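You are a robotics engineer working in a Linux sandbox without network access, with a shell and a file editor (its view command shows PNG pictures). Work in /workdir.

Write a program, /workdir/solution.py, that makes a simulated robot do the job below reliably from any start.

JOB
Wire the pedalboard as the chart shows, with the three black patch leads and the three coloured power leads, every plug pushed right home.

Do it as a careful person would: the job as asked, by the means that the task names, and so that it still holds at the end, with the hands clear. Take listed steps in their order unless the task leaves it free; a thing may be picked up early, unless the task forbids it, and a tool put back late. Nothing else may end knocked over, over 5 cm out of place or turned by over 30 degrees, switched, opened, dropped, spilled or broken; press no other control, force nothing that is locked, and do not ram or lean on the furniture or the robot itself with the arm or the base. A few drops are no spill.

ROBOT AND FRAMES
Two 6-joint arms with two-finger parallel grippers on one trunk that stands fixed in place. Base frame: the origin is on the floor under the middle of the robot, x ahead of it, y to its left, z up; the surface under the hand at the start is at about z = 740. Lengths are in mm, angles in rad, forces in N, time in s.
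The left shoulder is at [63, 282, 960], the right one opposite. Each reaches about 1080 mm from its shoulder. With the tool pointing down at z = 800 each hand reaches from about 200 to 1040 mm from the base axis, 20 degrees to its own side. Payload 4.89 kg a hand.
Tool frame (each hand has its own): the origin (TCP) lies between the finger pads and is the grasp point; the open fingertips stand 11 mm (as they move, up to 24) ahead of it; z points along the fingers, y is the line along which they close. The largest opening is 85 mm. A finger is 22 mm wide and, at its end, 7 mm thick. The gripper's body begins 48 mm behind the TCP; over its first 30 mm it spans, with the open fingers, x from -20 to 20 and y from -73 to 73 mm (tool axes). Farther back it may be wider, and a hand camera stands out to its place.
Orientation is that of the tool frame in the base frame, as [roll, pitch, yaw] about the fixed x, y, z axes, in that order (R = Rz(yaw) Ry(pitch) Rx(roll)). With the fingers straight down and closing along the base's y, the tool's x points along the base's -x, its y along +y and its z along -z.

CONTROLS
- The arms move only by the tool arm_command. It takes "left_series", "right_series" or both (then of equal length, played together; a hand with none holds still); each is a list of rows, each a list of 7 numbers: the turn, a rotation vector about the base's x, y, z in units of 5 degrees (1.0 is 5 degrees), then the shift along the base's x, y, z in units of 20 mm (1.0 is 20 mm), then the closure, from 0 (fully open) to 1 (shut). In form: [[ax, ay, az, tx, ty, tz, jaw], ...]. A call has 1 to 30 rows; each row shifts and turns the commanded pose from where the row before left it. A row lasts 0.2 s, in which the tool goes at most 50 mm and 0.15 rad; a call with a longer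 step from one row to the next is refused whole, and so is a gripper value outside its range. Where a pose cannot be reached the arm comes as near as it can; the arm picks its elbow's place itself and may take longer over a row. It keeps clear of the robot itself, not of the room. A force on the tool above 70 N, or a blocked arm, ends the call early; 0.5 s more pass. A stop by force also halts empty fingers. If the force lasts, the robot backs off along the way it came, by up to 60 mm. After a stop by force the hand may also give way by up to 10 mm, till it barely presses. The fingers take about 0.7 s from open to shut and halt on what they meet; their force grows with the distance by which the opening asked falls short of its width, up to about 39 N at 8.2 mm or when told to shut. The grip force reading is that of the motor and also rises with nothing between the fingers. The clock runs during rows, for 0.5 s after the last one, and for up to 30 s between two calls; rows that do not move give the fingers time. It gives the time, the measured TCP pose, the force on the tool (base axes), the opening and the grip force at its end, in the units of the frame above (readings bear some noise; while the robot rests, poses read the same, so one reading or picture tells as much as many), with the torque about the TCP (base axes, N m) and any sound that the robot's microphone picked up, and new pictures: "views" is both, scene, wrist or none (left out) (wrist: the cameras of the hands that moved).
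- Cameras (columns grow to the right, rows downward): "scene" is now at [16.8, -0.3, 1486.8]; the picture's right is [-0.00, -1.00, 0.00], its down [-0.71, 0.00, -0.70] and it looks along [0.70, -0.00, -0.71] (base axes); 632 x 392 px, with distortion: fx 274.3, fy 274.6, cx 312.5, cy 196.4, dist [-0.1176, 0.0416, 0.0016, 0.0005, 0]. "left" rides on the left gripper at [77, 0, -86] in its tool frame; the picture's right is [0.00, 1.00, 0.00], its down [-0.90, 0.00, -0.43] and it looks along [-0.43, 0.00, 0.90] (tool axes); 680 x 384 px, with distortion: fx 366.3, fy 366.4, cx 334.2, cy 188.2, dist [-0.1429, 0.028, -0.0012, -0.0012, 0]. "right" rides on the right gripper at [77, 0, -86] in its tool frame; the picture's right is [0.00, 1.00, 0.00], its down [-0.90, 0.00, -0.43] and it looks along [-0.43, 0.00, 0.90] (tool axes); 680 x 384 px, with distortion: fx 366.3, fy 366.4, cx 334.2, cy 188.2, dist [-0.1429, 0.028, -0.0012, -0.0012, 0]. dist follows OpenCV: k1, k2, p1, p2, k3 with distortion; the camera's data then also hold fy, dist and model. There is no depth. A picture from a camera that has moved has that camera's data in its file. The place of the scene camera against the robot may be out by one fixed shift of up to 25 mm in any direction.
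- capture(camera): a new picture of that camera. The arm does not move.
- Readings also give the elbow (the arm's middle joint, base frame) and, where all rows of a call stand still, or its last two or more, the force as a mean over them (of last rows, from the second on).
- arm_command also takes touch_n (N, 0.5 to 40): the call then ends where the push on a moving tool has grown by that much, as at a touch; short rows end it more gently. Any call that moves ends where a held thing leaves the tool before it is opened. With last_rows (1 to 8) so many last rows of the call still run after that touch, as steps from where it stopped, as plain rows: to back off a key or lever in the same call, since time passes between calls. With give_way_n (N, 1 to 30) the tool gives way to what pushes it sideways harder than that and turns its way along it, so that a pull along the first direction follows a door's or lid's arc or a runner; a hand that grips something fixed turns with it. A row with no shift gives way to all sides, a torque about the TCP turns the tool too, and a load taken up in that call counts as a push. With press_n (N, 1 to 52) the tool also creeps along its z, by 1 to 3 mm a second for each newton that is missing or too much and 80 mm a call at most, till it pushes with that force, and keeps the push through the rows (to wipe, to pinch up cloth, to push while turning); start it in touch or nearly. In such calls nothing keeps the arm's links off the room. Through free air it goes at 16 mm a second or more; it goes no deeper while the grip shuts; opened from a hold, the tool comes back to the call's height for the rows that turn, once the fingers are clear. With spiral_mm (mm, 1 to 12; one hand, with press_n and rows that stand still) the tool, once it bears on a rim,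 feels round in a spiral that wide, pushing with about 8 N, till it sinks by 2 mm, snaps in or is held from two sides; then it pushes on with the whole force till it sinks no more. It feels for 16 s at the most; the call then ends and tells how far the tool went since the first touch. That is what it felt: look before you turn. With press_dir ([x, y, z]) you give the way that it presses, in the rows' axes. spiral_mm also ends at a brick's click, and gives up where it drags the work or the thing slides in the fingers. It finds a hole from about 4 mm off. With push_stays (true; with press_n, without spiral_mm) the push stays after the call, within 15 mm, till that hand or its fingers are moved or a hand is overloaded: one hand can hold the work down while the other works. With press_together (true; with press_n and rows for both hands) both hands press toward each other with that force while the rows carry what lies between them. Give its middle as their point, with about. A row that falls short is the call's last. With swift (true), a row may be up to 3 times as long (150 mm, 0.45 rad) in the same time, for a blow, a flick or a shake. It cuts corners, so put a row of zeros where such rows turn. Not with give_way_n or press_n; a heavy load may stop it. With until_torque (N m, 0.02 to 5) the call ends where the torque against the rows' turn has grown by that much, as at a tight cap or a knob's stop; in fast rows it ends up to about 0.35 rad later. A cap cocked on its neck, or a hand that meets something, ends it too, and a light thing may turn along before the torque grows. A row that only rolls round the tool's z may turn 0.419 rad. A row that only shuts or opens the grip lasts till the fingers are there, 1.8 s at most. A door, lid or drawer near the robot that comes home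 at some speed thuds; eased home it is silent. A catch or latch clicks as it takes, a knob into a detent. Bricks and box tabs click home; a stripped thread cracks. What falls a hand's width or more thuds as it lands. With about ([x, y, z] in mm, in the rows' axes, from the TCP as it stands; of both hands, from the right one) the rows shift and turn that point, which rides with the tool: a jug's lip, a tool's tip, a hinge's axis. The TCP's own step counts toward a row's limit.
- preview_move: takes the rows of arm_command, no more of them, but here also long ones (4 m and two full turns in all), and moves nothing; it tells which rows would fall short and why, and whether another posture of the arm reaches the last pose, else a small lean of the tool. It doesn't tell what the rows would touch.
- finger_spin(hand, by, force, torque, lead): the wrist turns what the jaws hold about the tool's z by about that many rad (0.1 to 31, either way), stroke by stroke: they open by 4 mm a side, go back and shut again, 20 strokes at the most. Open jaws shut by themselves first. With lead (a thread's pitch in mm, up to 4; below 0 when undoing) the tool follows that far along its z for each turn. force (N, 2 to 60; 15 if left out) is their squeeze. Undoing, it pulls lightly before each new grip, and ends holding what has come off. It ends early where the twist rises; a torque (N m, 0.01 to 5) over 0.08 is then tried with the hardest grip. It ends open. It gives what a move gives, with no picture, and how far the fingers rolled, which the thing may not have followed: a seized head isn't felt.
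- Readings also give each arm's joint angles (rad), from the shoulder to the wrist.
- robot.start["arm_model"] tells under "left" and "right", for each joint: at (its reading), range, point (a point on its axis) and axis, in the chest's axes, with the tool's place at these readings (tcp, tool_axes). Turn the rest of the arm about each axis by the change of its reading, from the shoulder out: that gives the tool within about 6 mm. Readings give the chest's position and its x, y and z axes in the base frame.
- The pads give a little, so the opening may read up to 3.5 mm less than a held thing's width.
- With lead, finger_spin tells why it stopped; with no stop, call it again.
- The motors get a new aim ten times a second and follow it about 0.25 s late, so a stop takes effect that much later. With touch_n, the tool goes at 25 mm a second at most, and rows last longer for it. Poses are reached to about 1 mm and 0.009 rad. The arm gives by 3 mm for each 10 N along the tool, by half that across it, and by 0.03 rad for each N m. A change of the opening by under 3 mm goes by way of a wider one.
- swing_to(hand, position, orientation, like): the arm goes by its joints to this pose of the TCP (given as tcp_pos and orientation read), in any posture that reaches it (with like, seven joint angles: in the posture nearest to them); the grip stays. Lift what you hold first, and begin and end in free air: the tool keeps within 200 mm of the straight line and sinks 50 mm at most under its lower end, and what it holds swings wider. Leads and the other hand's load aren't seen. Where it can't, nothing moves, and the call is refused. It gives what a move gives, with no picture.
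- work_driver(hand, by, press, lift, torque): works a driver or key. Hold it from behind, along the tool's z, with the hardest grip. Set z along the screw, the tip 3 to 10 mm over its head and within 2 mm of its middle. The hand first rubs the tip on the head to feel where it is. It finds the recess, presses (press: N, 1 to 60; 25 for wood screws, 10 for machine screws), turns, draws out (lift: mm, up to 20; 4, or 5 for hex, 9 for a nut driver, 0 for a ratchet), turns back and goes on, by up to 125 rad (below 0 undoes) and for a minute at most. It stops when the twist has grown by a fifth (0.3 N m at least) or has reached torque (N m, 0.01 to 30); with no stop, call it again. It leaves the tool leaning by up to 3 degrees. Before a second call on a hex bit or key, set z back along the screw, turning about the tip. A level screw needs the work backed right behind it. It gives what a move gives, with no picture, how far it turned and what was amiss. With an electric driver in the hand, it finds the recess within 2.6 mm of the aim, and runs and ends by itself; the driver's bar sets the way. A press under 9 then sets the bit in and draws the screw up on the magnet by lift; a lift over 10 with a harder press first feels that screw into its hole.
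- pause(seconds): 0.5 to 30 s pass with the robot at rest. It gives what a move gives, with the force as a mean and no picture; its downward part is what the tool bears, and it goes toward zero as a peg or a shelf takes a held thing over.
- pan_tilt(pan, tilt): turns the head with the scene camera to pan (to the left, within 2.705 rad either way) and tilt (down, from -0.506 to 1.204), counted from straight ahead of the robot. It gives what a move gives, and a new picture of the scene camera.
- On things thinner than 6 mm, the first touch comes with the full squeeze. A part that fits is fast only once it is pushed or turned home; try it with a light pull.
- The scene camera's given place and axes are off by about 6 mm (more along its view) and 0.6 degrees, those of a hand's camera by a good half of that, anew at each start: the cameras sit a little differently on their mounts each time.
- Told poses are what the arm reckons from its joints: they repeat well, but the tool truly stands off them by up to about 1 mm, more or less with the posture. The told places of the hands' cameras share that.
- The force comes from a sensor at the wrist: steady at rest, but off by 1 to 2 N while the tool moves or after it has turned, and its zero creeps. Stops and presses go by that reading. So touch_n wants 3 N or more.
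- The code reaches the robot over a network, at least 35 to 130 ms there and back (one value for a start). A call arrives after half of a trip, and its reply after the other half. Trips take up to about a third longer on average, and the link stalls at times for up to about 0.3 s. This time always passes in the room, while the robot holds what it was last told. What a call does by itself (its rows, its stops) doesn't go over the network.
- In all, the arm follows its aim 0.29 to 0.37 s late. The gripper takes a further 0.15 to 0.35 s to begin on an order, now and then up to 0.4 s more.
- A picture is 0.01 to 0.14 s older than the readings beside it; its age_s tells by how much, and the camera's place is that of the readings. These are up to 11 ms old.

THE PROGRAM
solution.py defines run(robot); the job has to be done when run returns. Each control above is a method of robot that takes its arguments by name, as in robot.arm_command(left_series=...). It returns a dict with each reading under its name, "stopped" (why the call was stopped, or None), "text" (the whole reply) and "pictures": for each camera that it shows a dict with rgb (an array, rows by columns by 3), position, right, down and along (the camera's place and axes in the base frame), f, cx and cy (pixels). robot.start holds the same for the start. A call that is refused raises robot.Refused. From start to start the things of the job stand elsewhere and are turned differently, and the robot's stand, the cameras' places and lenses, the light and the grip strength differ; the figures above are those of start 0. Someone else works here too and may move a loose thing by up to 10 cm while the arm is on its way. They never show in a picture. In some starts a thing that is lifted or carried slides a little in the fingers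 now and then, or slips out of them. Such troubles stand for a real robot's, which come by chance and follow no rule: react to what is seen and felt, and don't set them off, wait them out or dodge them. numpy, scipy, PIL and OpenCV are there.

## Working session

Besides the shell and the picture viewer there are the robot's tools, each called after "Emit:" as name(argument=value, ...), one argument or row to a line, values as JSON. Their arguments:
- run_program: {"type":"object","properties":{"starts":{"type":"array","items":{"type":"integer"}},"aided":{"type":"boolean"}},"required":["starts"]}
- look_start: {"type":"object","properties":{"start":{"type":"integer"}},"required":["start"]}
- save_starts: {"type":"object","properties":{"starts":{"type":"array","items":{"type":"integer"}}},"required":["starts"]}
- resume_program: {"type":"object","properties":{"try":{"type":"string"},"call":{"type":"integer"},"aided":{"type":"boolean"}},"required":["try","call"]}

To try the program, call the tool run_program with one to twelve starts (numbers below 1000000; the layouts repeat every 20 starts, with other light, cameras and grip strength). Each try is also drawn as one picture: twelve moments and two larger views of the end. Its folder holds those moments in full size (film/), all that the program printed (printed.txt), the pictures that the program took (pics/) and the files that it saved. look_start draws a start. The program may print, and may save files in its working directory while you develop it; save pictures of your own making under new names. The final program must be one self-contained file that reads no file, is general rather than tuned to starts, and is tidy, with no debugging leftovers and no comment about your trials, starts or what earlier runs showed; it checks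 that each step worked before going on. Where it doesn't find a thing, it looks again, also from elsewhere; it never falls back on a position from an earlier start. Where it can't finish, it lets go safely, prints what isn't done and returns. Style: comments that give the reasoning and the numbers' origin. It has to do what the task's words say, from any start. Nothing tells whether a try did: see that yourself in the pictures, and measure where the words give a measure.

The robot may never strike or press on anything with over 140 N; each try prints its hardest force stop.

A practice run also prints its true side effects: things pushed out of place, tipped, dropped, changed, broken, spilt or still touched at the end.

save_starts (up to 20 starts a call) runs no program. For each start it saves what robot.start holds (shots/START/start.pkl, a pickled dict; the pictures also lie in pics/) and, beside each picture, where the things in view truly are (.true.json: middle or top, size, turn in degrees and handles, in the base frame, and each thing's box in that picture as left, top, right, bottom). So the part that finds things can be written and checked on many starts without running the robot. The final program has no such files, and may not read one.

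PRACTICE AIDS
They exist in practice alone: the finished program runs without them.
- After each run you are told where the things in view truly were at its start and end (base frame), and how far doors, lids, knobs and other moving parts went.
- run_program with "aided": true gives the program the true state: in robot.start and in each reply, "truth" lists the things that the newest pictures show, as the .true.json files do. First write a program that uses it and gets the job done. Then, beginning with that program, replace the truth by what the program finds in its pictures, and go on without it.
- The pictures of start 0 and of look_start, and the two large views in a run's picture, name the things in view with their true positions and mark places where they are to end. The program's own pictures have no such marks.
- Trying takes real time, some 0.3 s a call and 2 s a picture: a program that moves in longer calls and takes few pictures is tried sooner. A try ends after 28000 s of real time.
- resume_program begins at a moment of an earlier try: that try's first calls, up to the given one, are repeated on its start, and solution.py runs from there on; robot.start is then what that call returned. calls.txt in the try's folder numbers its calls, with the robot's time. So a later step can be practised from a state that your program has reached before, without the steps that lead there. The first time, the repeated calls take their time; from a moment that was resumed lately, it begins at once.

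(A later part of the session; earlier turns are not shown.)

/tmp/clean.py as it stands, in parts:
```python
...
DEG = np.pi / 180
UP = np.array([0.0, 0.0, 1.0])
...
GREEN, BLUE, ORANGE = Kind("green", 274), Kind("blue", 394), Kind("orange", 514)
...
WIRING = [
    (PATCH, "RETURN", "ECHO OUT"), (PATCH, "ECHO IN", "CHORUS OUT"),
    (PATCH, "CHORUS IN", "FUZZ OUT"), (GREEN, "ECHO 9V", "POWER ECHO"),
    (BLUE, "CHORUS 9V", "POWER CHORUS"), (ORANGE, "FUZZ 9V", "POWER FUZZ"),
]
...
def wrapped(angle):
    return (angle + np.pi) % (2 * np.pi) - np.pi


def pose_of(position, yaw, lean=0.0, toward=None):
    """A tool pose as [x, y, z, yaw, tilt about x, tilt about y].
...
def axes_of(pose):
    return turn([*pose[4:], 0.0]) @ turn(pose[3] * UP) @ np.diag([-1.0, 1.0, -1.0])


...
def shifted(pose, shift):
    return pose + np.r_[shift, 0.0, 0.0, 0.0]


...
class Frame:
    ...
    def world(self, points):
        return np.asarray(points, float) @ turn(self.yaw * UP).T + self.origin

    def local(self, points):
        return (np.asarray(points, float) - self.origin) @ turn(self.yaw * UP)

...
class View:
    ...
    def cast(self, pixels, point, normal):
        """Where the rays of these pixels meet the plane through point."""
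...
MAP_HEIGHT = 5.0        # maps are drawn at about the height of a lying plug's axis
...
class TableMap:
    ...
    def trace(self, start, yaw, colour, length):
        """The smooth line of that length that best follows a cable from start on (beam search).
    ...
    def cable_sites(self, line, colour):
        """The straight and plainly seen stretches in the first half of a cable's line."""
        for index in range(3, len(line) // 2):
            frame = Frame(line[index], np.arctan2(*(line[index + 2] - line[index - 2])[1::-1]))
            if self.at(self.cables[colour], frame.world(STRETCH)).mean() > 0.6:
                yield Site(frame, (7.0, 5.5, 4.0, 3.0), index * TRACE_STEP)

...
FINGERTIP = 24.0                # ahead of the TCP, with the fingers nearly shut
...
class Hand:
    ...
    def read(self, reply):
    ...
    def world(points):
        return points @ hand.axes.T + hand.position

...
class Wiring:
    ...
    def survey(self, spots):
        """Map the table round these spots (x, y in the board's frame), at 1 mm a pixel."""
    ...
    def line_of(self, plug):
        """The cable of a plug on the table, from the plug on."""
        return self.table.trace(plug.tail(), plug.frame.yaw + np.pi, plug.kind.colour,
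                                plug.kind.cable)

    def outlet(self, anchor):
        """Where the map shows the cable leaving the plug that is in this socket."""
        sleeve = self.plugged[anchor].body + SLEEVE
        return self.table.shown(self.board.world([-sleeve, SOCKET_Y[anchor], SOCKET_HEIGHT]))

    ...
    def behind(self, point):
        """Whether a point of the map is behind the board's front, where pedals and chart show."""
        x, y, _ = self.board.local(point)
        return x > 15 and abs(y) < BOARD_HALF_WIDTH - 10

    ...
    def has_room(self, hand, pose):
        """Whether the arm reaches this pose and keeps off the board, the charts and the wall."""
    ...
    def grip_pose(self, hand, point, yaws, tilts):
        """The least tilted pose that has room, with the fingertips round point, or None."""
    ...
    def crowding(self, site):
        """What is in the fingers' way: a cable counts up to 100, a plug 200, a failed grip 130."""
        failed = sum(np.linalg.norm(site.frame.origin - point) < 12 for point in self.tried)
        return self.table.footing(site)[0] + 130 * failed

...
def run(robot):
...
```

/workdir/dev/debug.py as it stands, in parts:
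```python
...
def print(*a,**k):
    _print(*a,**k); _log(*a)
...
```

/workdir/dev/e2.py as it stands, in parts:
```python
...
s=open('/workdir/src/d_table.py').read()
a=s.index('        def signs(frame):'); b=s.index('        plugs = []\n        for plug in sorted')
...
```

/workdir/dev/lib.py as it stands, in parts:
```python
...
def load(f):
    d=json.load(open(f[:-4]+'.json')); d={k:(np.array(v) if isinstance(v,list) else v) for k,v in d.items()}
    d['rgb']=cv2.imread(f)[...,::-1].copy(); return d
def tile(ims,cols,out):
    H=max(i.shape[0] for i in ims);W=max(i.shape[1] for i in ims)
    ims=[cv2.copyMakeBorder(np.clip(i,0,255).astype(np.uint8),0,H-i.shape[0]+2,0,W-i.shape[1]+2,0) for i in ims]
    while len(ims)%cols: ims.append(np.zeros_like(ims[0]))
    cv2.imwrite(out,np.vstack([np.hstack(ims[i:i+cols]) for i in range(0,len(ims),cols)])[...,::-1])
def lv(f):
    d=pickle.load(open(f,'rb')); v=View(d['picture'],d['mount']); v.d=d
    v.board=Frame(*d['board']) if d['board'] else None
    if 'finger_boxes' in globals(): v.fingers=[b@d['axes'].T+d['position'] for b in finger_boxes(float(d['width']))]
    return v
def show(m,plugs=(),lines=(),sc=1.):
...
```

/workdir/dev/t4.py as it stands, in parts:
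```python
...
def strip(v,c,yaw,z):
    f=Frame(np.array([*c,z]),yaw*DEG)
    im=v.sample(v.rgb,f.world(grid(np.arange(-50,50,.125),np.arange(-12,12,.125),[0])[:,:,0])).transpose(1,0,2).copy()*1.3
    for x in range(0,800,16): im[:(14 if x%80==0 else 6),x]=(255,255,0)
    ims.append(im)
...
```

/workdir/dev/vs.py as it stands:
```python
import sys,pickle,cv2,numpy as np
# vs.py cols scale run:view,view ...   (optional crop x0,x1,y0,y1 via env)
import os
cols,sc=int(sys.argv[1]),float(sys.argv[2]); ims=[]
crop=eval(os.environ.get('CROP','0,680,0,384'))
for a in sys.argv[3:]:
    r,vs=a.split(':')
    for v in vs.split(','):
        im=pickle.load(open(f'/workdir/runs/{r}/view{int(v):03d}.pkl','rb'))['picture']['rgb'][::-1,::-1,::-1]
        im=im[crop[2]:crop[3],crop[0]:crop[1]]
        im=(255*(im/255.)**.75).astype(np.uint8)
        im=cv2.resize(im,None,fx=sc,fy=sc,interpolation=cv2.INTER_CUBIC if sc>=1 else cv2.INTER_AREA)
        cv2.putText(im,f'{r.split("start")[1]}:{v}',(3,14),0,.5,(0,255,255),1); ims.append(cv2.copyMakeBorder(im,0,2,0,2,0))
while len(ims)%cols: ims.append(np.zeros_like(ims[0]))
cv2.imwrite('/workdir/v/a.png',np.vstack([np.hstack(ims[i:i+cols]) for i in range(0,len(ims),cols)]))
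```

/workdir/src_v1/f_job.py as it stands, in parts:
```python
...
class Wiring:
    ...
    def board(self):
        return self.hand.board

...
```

View /workdir/v/a.png

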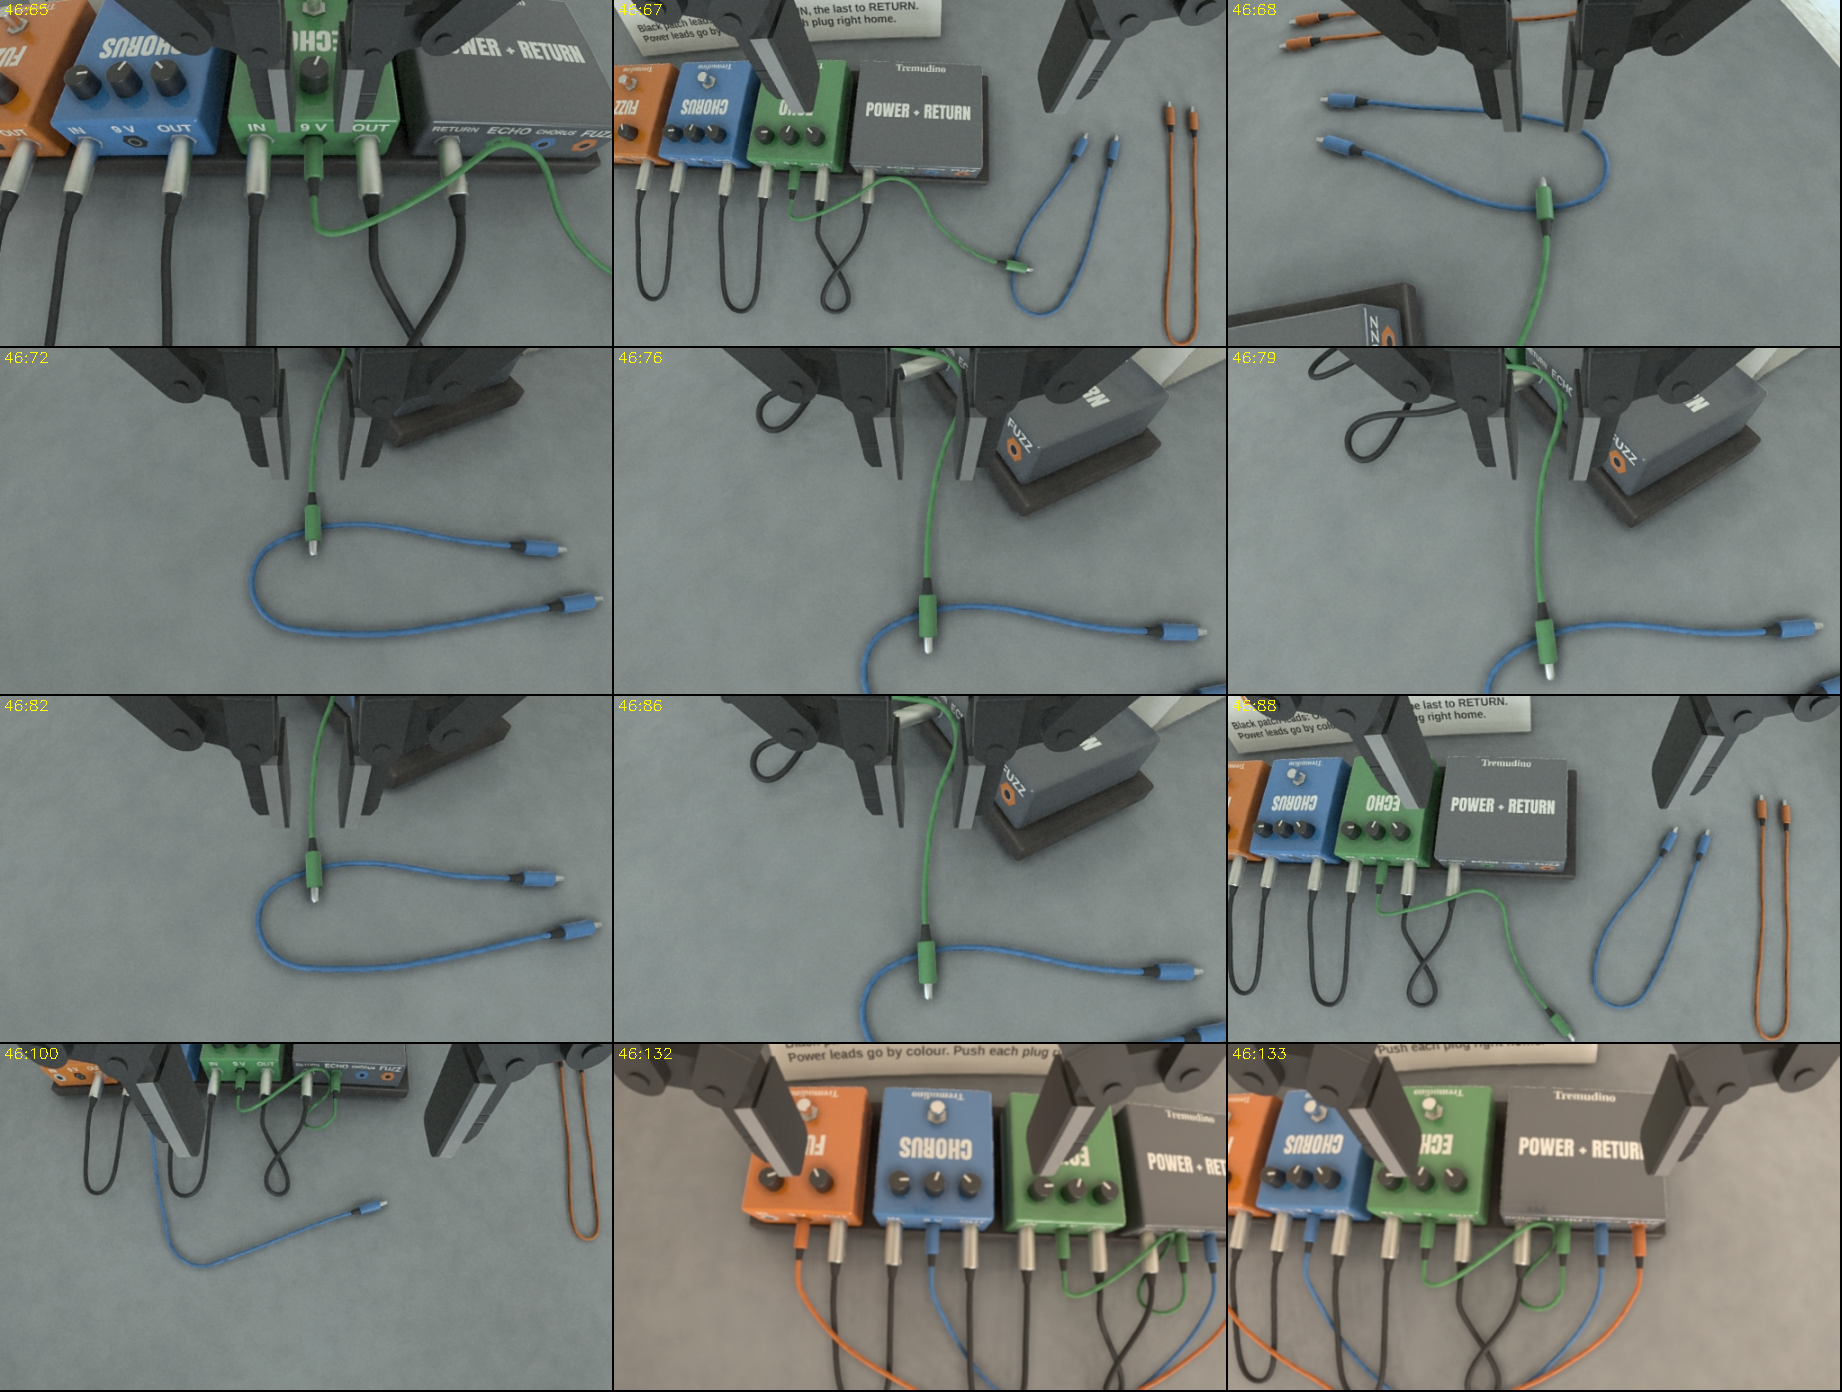

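```bash
cd /workdir && grep -h '# pinch' runs/01[3-7]*/log.txt | awk '$4<6{printf "%.1f/%s ", $3,$4}'; echo; ls shots | head -30 | tr '\n' ' '
cat > dev/off.py <<'E'
# offline job: off(run, views, plugged names)
exec(open('/workdir/dev/lib.py').read())
class _R:
    Refused=ValueError
    def __init__(s): s.start=pickle.load(open('/workdir/shots/5/start.pkl','rb'))
def off(run,views,n):
    j=Wiring(_R()); vs=[lv(f'/workdir/runs/{run}/view{v:03d}.pkl') for v in views]
    j.board=vs[0].board; j.table_z=j.board.origin[2]; j.located=True
    j.hand=getattr(j,vs[0].d['side'])
    order=[(s,k) for k,*p in WIRING for s in p]; j.plugged=dict(order[:n])
    it=iter(vs); j.overlook=lambda *a: next(it)
    spots=[j.board.local(v.cast([[340,192]],j.board.origin,UP)[0]-[70,0,0])[:2] for v in vs]
    j.survey(spots); return j
E
cat > dev/t15.py <<'E'
exec(open('/workdir/dev/off.py').read())
ims=[]
for views in ([78,79],[80,81],[86,87],[99,100],[101,102],[96,97]):
    j=off('017_start45',views,9); t=j.table
    plugs=[p for p in t.plugs(BLUE) if not j.behind(p.frame.origin)]
    lines=[j.line_of(p) for p in plugs]+[t.trace(j.outlet('CHORUS 9V'),j.board.yaw+np.pi,'blue',BLUE.cable)[::-1]]
    print(views,len(plugs))
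    for l in lines:
        print('  ',[(s.beyond,round(j.crowding(s)),j.grip_pose(j.hand,s.frame.origin,[wrapped(2*s.frame.yaw)/2],(0,4,8,14)) is not None) for s in t.cable_sites(l,'blue')])
    im=show(t,plugs,lines,1.6); c=((t.points.shape[0]-(j.board.world([-60,0,0])-t.origin)[0])*1.6,(t.points.shape[1]-(j.board.world([-60,0,0])-t.origin)[1])*1.6)
    c=np.int32(c); ims.append(im[max(0,c[0]-200):c[0]+200,max(0,c[1]-290):c[1]+290])
tile(ims,3,'/workdir/v/a.png')
E
python3 dev/t15.py
```

```text
0.3/2.8 0.2/2.8 0.2/2.8 0.1/2.8 0.3/2.8 0.1/3.6 1.8/1.6 0.1/2.9 0.1/2.7 0.1/2.7 0.1/2.8 0.2/3.2 0.1/3.2 -0.7/2.8 -0.2/3.7 0.0/4.1 -0.1/4.4 1.4/1.7 0.1/2.7 -0.2/2.7 9.1/0.0 9.7/0.0 -0.2/2.4 0.9/3.6 2.0/1.7 2.0/1.7 0.4/2.8 10.2/0.0 0.3/5.3 9.4/0.0 0.3/4.5 9.7/0.0 0.4/2.8 10.0/0.0 0.2/2.5 10.2/0.0 0.3/2.5 9.9/0.0 10.0/0.0 0.1/4.5 0.1/3.6 0.2/2.8 0.2/2.8 9.9/0.0 0.4/5.2 9.5/0.0 0.3/4.4 9.9/0.0 0.3/3.2 9.7/0.0 0.2/2.8 9.3/0.0 0.2/2.8 10.2/0.0 0.2/2.8 10.1/0.0 0.1/2.8 9.5/0.0 0.0/2.8 9.9/0.0 0.1/2.8 10.0/0.0 0.7/2.8 9.8/0.0 0.2/3.2 9.6/0.0 9.9/0.0 0.3/2.8 10.1/0.0 0.2/2.8 9.7/0.0 0.3/4.4 9.5/0.0 0.3/4.4 9.7/0.0 0.3/4.4 9.5/0.0 0.1/4.4 9.7/0.0 0.1/3.2 9.8/0.0 0.1/2.8 9.7/0.0 0.1/3.2 10.0/0.0 0.1/2.8 10.1/0.0 0.5/2.8 9.8/0.0 0.2/2.8 10.2/0.0 0.4/2.8 10.1/0.0 0.1/2.8 10.1/0.0 0.2/2.8 9.8/0.0 0.1/3.6 9.9/0.0 0.1/3.2 9.8/0.0 0.3/2.8 0.0/2.8 0.2/2.8 0.1/4.0 0.4/2.7 0.4/3.1 -0.1/2.7 9.5/0.0 0.6/0.0 9.5/0.0 9.8/0.0 0.6/0.0 9.9/0.0 -0.1/2.7 9.2/0.0 -0.1/2.7 8.9/0.0 0.0/2.7 0.9/2.3 0.2/2.9 0.1/2.7 9.8/0.0 0.1/3.0 0.1/2.7 9.6/0.0 0.1/2.7 9.8/0.0 0.3/2.7 9.5/0.0 0.0/2.7 9.7/0.0 0.7/3.0 9.6/0.0 9.7/0.0 9.6/0.0 9.7/0.0 0.5/3.0 9.8/0.0 0.1/3.0 9.6/0.0 0.1/3.0 9.7/0.0 0.0/2.7 0.4/2.9 10.0/0.0 0.2/2.9 9.9/0.0 0.2/3.2 10.5/0.0 0.5/2.9 10.0/0.0 0.2/3.2 0.2/2.9 13.0/0.0 13.2/0.0 13.0/0.0 2.0/3.9 13.9/0.0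 13.8/0.0 13.8/0.0 0.6/2.9 1.3/2.3 10.4/0.0 0.5/2.9 9.8/0.0 0.6/2.9 9.7/0.0 0.5/3.9 9.8/0.0 0.4/2.3 10.1/0.0 0.4/2.9 10.0/0.0 13.6/0.0 13.5/0.0 13.7/0.0 13.7/0.0 13.8/0.0 13.5/0.0 10.3/0.0 0.5/2.9 10.0/0.0 0.5/2.1 13.4/0.0 13.5/0.0 13.5/0.0 13.6/0.0 13.5/0.0 13.9/0.0 0.2/2.9 9.9/0.0 0.1/2.9 10.0/0.0 0.5/2.9 10.0/0.0 0.3/2.9 10.0/0.0 0.3/2.9 9.9/0.0 0.1/2.9 10.0/0.0 0.4/2.9 10.0/0.0 0.4/2.9 9.3/0.0 0.2/2.9 10.0/0.0 0.2/2.9 9.6/0.0 0.2/2.9 9.9/0.0 0.2/2.9 0.0/3.1 0.1/2.8 0.2/3.2 9.7/0.0 0.0/2.8 0.0/2.8 0.0/2.8 9.9/0.0 0.1/3.2 1.9/2.0 0.7/5.6 0.0/2.7 2.0/2.1 1.9/2.9 2.1/1.6 0.2/2.2 0.0/2.9 0.4/2.3 0.3/2.3 0.2/2.8 16.9/3.1 16.7/2.5 8.9/0.0 0.0/1.2 0.4/1.2 9.2/0.0 0.1/1.6 0.2/2.0 0.6/4.3 0.4/4.3 0.3/4.0 5.0/4.0 0.1/2.8 0.1/2.0 -0.2/2.9 0.1/4.1 0.5/5.6 0.0/2.4 
0 1 10 11 12 13 14 15 16 17 18 19 2 3 4 5 6 7 8 9 [78, 79] 0
   []
[80, 81] 0
   []
[86, 87] 0
   []
[99, 100] 0
   []
[101, 102] 1
   [(12.0, 20, False), (16.0, 8, False), (20.0, 4, False), (24.0, 0, False), (28.0, 0, False), (32.0, 0, False), (36.0, 0, False), (40.0, 0, False), (44.0, 0, False), (48.0, 13, False), (52.0, 32, False), (56.0, 43, False), (60.0, 43, False), (64.0, 48, False), (68.0, 56, False), (72.0, 49, False), (76.0, 37, False), (80.0, 43, False), (84.0, 46, False), (88.0, 29, False), (92.0, 13, False), (96.0, 5, False), (100.0, 15, False), (104.0, 44, False), (108.0, 84, False), (112.0, 148, False), (116.0, 221, False)]
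   []
[96, 97] 1
   [(12.0, 0, False), (16.0, 0, False), (20.0, 0, False), (24.0, 0, False), (28.0, 0, False), (32.0, 0, False), (36.0, 0, False), (40.0, 1, False), (44.0, 12, False), (48.0, 34, False), (52.0, 41, False), (56.0, 43, False), (60.0, 53, False), (64.0, 64, False), (68.0, 57, False), (72.0, 44, False), (76.0, 43, False), (80.0, 38, False), (84.0, 19, False), (88.0, 3, False), (92.0, 1, False), (96.0, 0, False), (100.0, 0, False), (104.0, 6, False), (108.0, 45, False), (112.0, 123, False), (116.0, 200, False)]
   []
```

View /workdir/v/a.png

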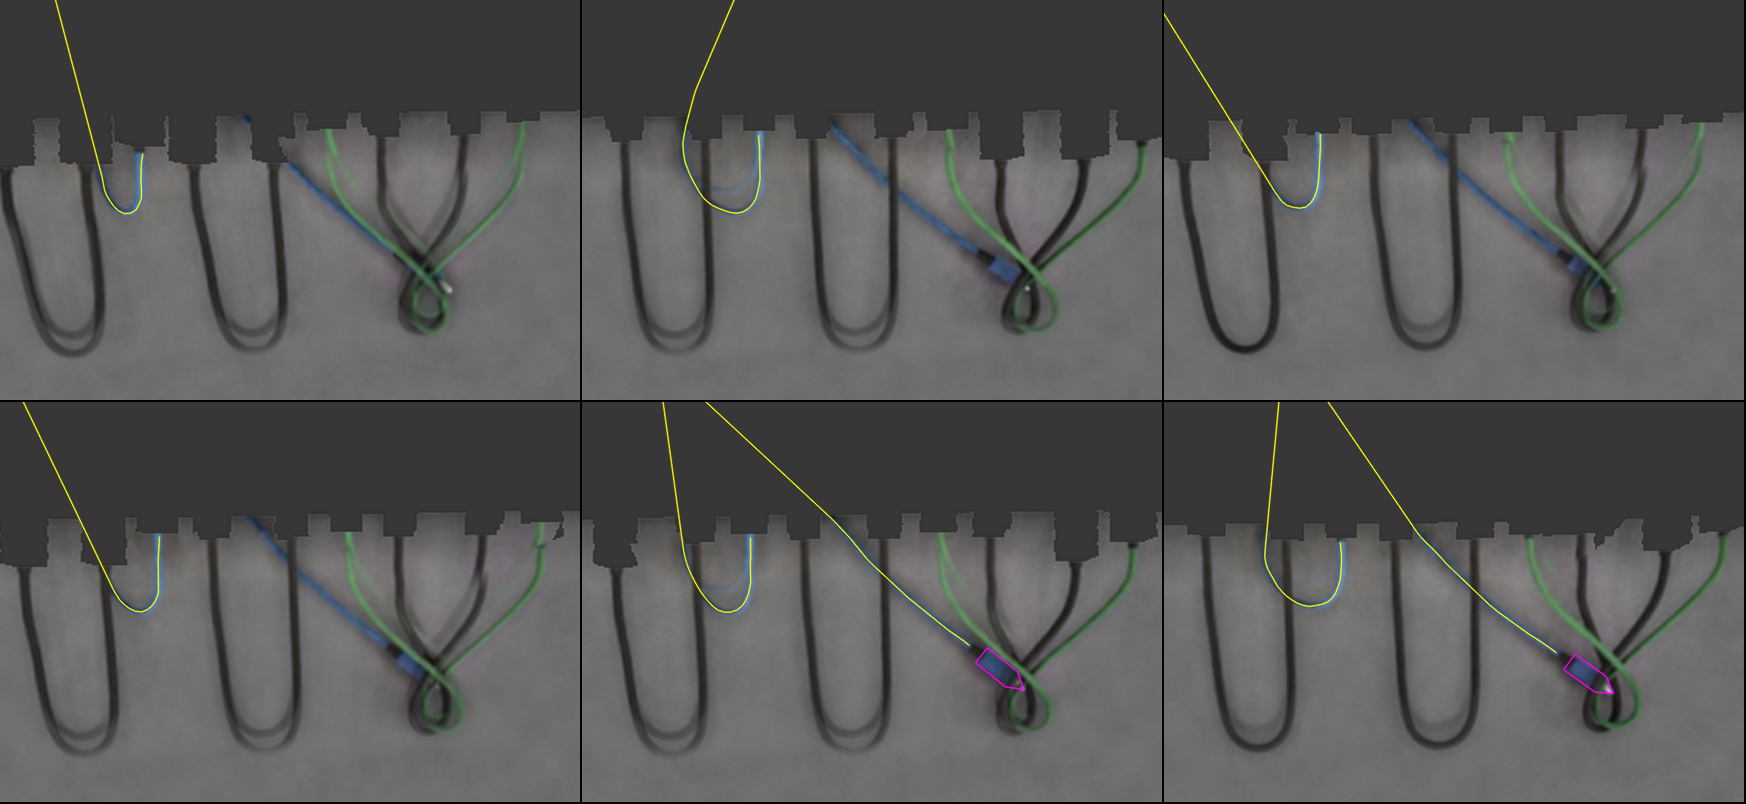

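```bash
cd /workdir && cat > dev/t15.py <<'E'
exec(open('/workdir/dev/off.py').read())
j=off('017_start45',[96,97],9); t=j.table
p=t.plugs(BLUE)[0]; l=j.line_of(p)
for s in list(t.cable_sites(l,'blue'))[:10:3]:
  print(j.board.local(s.frame.origin), wrapped(2*s.frame.yaw)/2/DEG, j.board.yaw/DEG)
  yaw=wrapped(2*s.frame.yaw)/2
  for tilt in (0,8,14,20,28):
    for toward in (yaw+np.pi/2,yaw-np.pi/2,yaw):
        pose = pose_of(s.frame.origin, yaw, tilt * DEG, toward)
        pose = shifted(pose, -(FINGERTIP - MAP_HEIGHT) * axes_of(pose)[:, 2])
        print(tilt,round(toward/DEG),j.has_room(j.hand,pose),end=' | ')
  print()
E
python3 dev/t15.py; cat src/f_plug.py
```

```text
[-85.22 -54.04   5.  ] 56.38131935830938 0.8883098111329666
0 146 False | 0 -34 False | 0 56 False | 8 146 False | 8 -34 False | 8 56 False | 14 146 False | 14 -34 False | 14 56 False | 20 146 False | 20 -34 True | 20 56 False | 28 146 False | 28 -34 True | 28 56 True | 
[-78.54 -44.07   5.  ] 55.37833605320093 0.8883098111329666
0 145 False | 0 -35 False | 0 55 False | 8 145 False | 8 -35 False | 8 55 False | 14 145 False | 14 -35 False | 14 55 False | 20 145 False | 20 -35 True | 20 55 False | 28 145 False | 28 -35 True | 28 55 False | 
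[-71.4  -34.43   5.  ] 54.3759670753515 0.8883098111329666
0 144 False | 0 -36 False | 0 54 False | 8 144 False | 8 -36 False | 8 54 False | 14 144 False | 14 -36 False | 14 54 False | 20 144 False | 20 -36 False | 20 54 False | 28 144 False | 28 -36 True | 28 54 False | 
[-64.04 -24.96   5.  ] 50.36526250943618 0.8883098111329666
0 140 False | 0 -40 False | 0 50 False | 8 140 False | 8 -40 False | 8 50 False | 14 140 False | 14 -40 False | 14 50 False | 20 140 False | 20 -40 False | 20 50 False | 28 140 False | 28 -40 False | 28 50 False | 


# ---------------------------------------------------------------- a plug seen from behind

PROFILE_STEP = 0.1
SLEEVE_SHARE = 0.72     # the sleeve's radius where it meets the body, as a part of the body's


def profile(view, points, across):
    """The logarithm of the colour along a line of points, averaged over a width of 2 mm."""
    band = points[:, None] + np.linspace(-1, 1, 9)[:, None] * across
    return np.log(view.sample(view.rgb, band).mean(1) + 10)


def rise(values):
    """How much the values grow from the 1.2 mm before each point to the 1.2 mm after it."""
    count = round(1.2 / PROFILE_STEP)
    kernel = np.r_[np.ones(count), 0, -np.ones(count)] / count
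    return np.convolve(np.pad(values, count, "edge"), kernel, "valid")


def rear_edge(colours, kind):
    """How strongly the black sleeve gives way to the body at each point: 0.7 or more if so."""
    brightest, dullest = colours.max(1), colours.min(1)
    return rise(brightest if kind is PATCH else 2 * brightest - dullest)


def front_mark(colours, kind):
    """A mark near the plug's tip: its place along and over the axis, and its strength at each point.

    That is the dark ring on a patch plug's pin, or the end of a power plug's coloured body.
    """
    if kind is not PATCH:
        return (-0.5, kind.radius), rise(colours.min(1))
    grey = ndimage.gaussian_filter1d(colours.mean(1), 2)
    return (21.6, 3.2), ndimage.grey_closing(grey, round(3 / PROFILE_STEP)) - grey


def on_plug(hold, along, over=0.0):
    """In the tool frame, the point that lies so far along and over a held plug's axis.

    hold is [how far the body's front is ahead of the TCP, how far the axis is below the TCP, how
    much the pin points up].
    """
    ahead, below, pitch = hold
    forward = np.array([-np.cos(pitch), 0, -np.sin(pitch)])
    upward = np.array([np.sin(pitch), 0, -np.cos(pitch)])
    return np.multiply.outer(ahead + along, forward) + over * upward + [0, 0, below]


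def measure_hold(hand, view, kind, guess, on_table):
    """How the plug sits in the fingers (see on_plug), from two marks on it; None if none is there.

    One view of two marks leaves one of the three numbers open. While the plug is on the table,
    the lower end of its body settles that; later the hold that is nearest to guess is taken.
    """
    def world(points):
        return points @ hand.axes.T + hand.position

    rear = (-kind.body, SLEEVE_SHARE * kind.radius)
    along = np.arange(-kind.body - 10, kind.pin + 22, PROFILE_STEP)
    points = world(on_plug(guess, along, rear[1]))
    colours = profile(view, points, hand.axes[:, 1])
    edges = rear_edge(colours, kind) * (along < -kind.body + 10)
    DBG('edge', edges.max().round(2))
    if edges.max() < 0.45:
        return None
    marks = [(rear, points[edges.argmax()])]
    front, strengths = front_mark(colours, kind)
    expected = along[edges.argmax()] + front[0] - rear[0] + front[1] - rear[1]
    # The ring is unmistakable and shows a tilt; the body's end is less so, among the sockets.
    strengths *= abs(along - expected) < (18 if kind is PATCH else 6 if on_table else 3.4)
    if strengths.max() > 0.25:
        marks.append((front, points[strengths.argmax()]))
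    elif kind is PATCH:
        return None

    def misses(hold):
        rows = [view.project(world(on_plug(hold, *mark)))[1] - view.project(seen)[1]
                for mark, seen in marks]
        if not on_table:
            return np.r_[rows, 0.3 * (hold - guess) / [1, 1, 3 * DEG]]
        lowest = on_plug(hold, np.array([-kind.body, 0]))[:, 2].max()
        return np.r_[rows, lowest - guess[1], hold[2] / (15 * DEG)]

    hold = least_squares(misses, guess, x_scale=[1, 1, DEG]).x
    DBG('hold', hold[:2], round(hold[2] / DEG, 1), strengths.max().round(2))
    return hold


def measure_gap(view, board, name, kind):
    """How far the body of the plug in a socket stands off the face, or None if there is none."""
    along = np.arange(-kind.body - kind.pin - 2, -kind.body + 6, PROFILE_STEP)
    height, across = SOCKET_HEIGHT + SLEEVE_SHARE * kind.radius, heading(board.yaw + np.pi / 2)
    edges = max((rear_edge(profile(view, board.world(box(along, [SOCKET_Y[name] + aside], [height])),
                                   across), kind) - 0.05 * abs(aside) for aside in (0, -2, 2, -4, 4)),
                key=np.max)
    DBG2('gap', name, edges.max().round(2), round(-kind.body - along[edges.argmax()], 1))
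    return -kind.body - along[edges.argmax()] if edges.max() > 0.4 else None
```

```bash
cd /workdir && ls runs | grep -E '^01[4-7]' | tr '\n' ' '; cat > dev/after.py <<'E'
# after.py 'run glob' SOCKET k : k-th view of that socket's section, all runs
import sys,glob,re,subprocess,os
args=[]
for r in sorted(glob.glob('/workdir/runs/'+sys.argv[1])):
    if not os.path.exists(r+'/log.txt'): continue
    for part in open(r+'/log.txt').read().split('=====')[1:]:
        if part.split('\n')[0].strip()==sys.argv[2]:
            v=re.findall(r'# view (\d+)',part)
            if len(v)>int(sys.argv[3]): args.append(f'{os.path.basename(r)}:{v[int(sys.argv[3])]}')
            break
subprocess.run(['python3','/workdir/dev/vs.py',sys.argv[4],sys.argv[5]]+args)
E
CROP=0,560,120,384 python3 dev/after.py '01[5-7]_*' 'POWER CHORUS' 1 4 0.8
```

```text
014_start21 014_start22 014_start24 014_start25 014_start26 014_start29 014_start30 014_start31 014_start34 014_start35 014_start37 014_start38 015_start21 015_start22 015_start30 015_start31 015_start34 015_start35 016_start31 017_start40 017_start43 017_start45 017_start46 017_start47 017_start48 017_start52 017_start53 017_start56 017_start57 017_start58 017_start59 
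```

View /workdir/v/a.png

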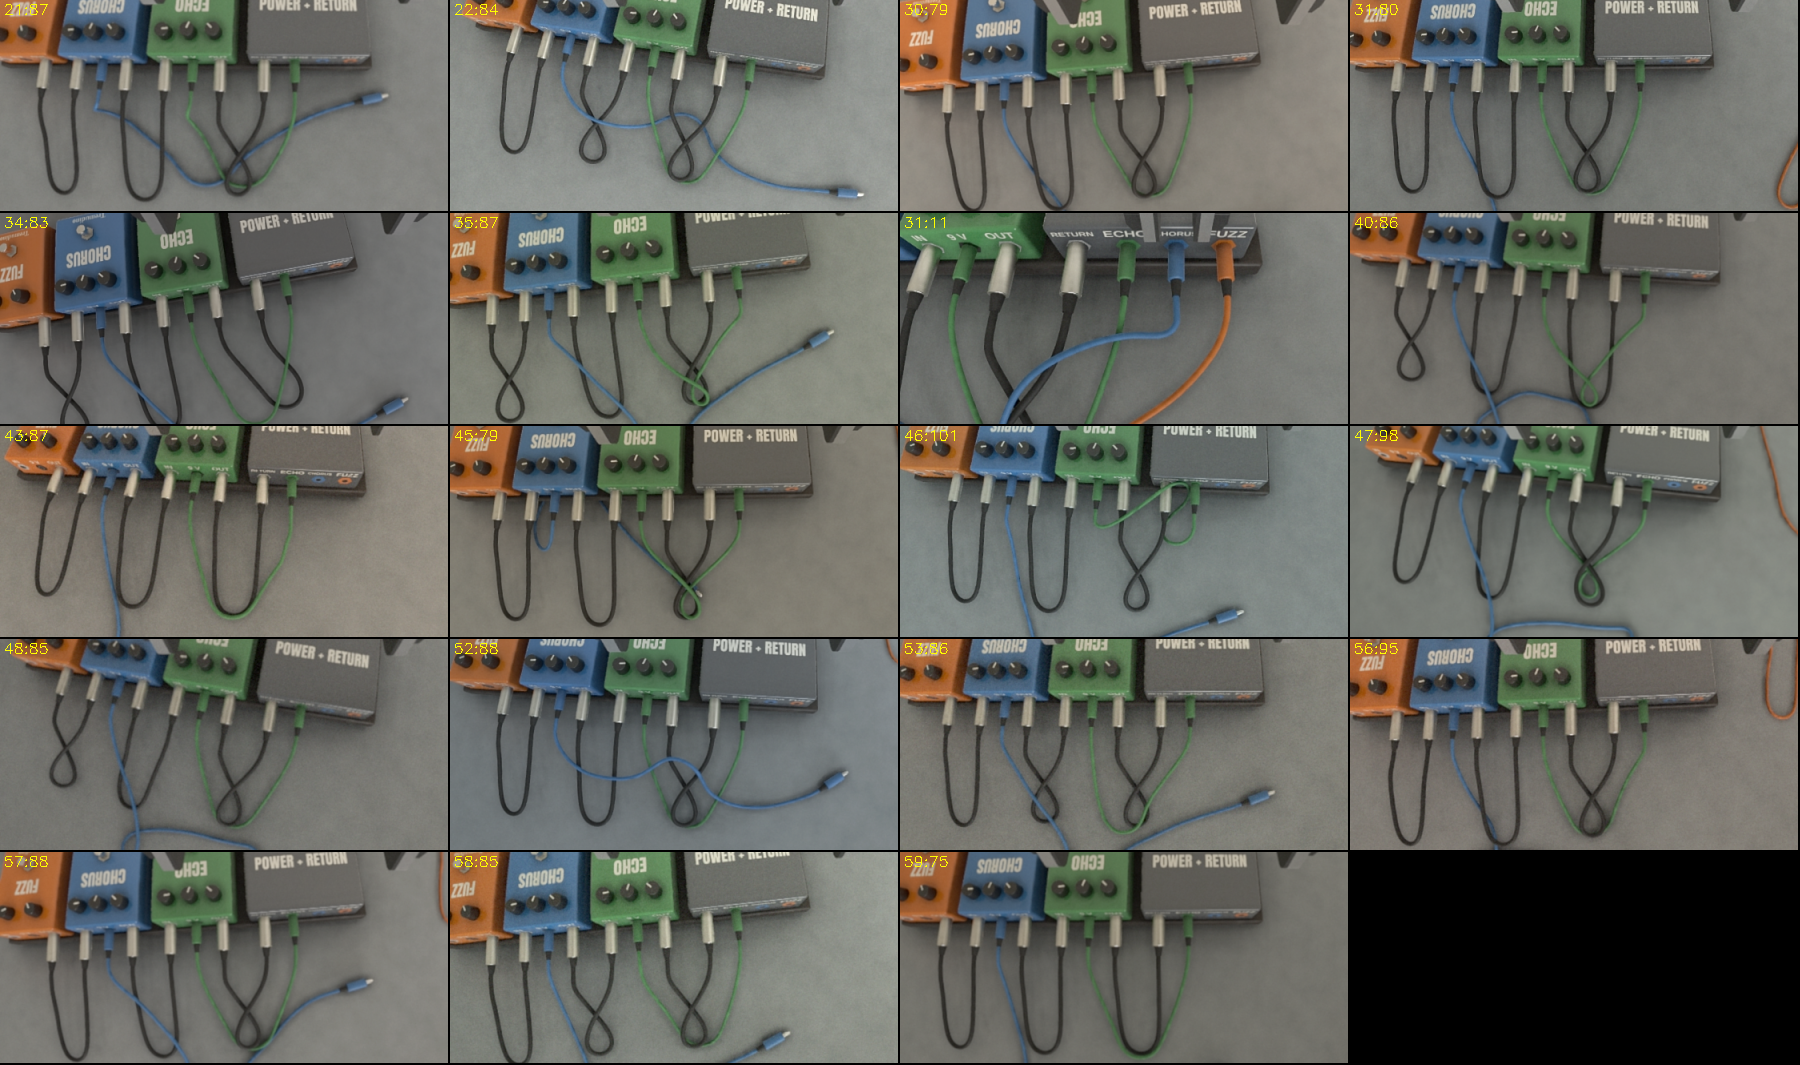

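```bash
cd /workdir && CROP=0,560,0,340 python3 dev/after.py '017_*' 'POWER CHORUS' 0 4 0.75; cp v/a.png v/b.png; CROP=0,560,0,340 python3 dev/after.py '017_*' 'POWER FUZZ' 0 4 0.75; python3 -c "
import cv2,numpy as np
cv2.imwrite('v/a.png',np.vstack([cv2.imread('v/b.png'),cv2.imread('v/a.png')]))"
```

```text
(no output)
```

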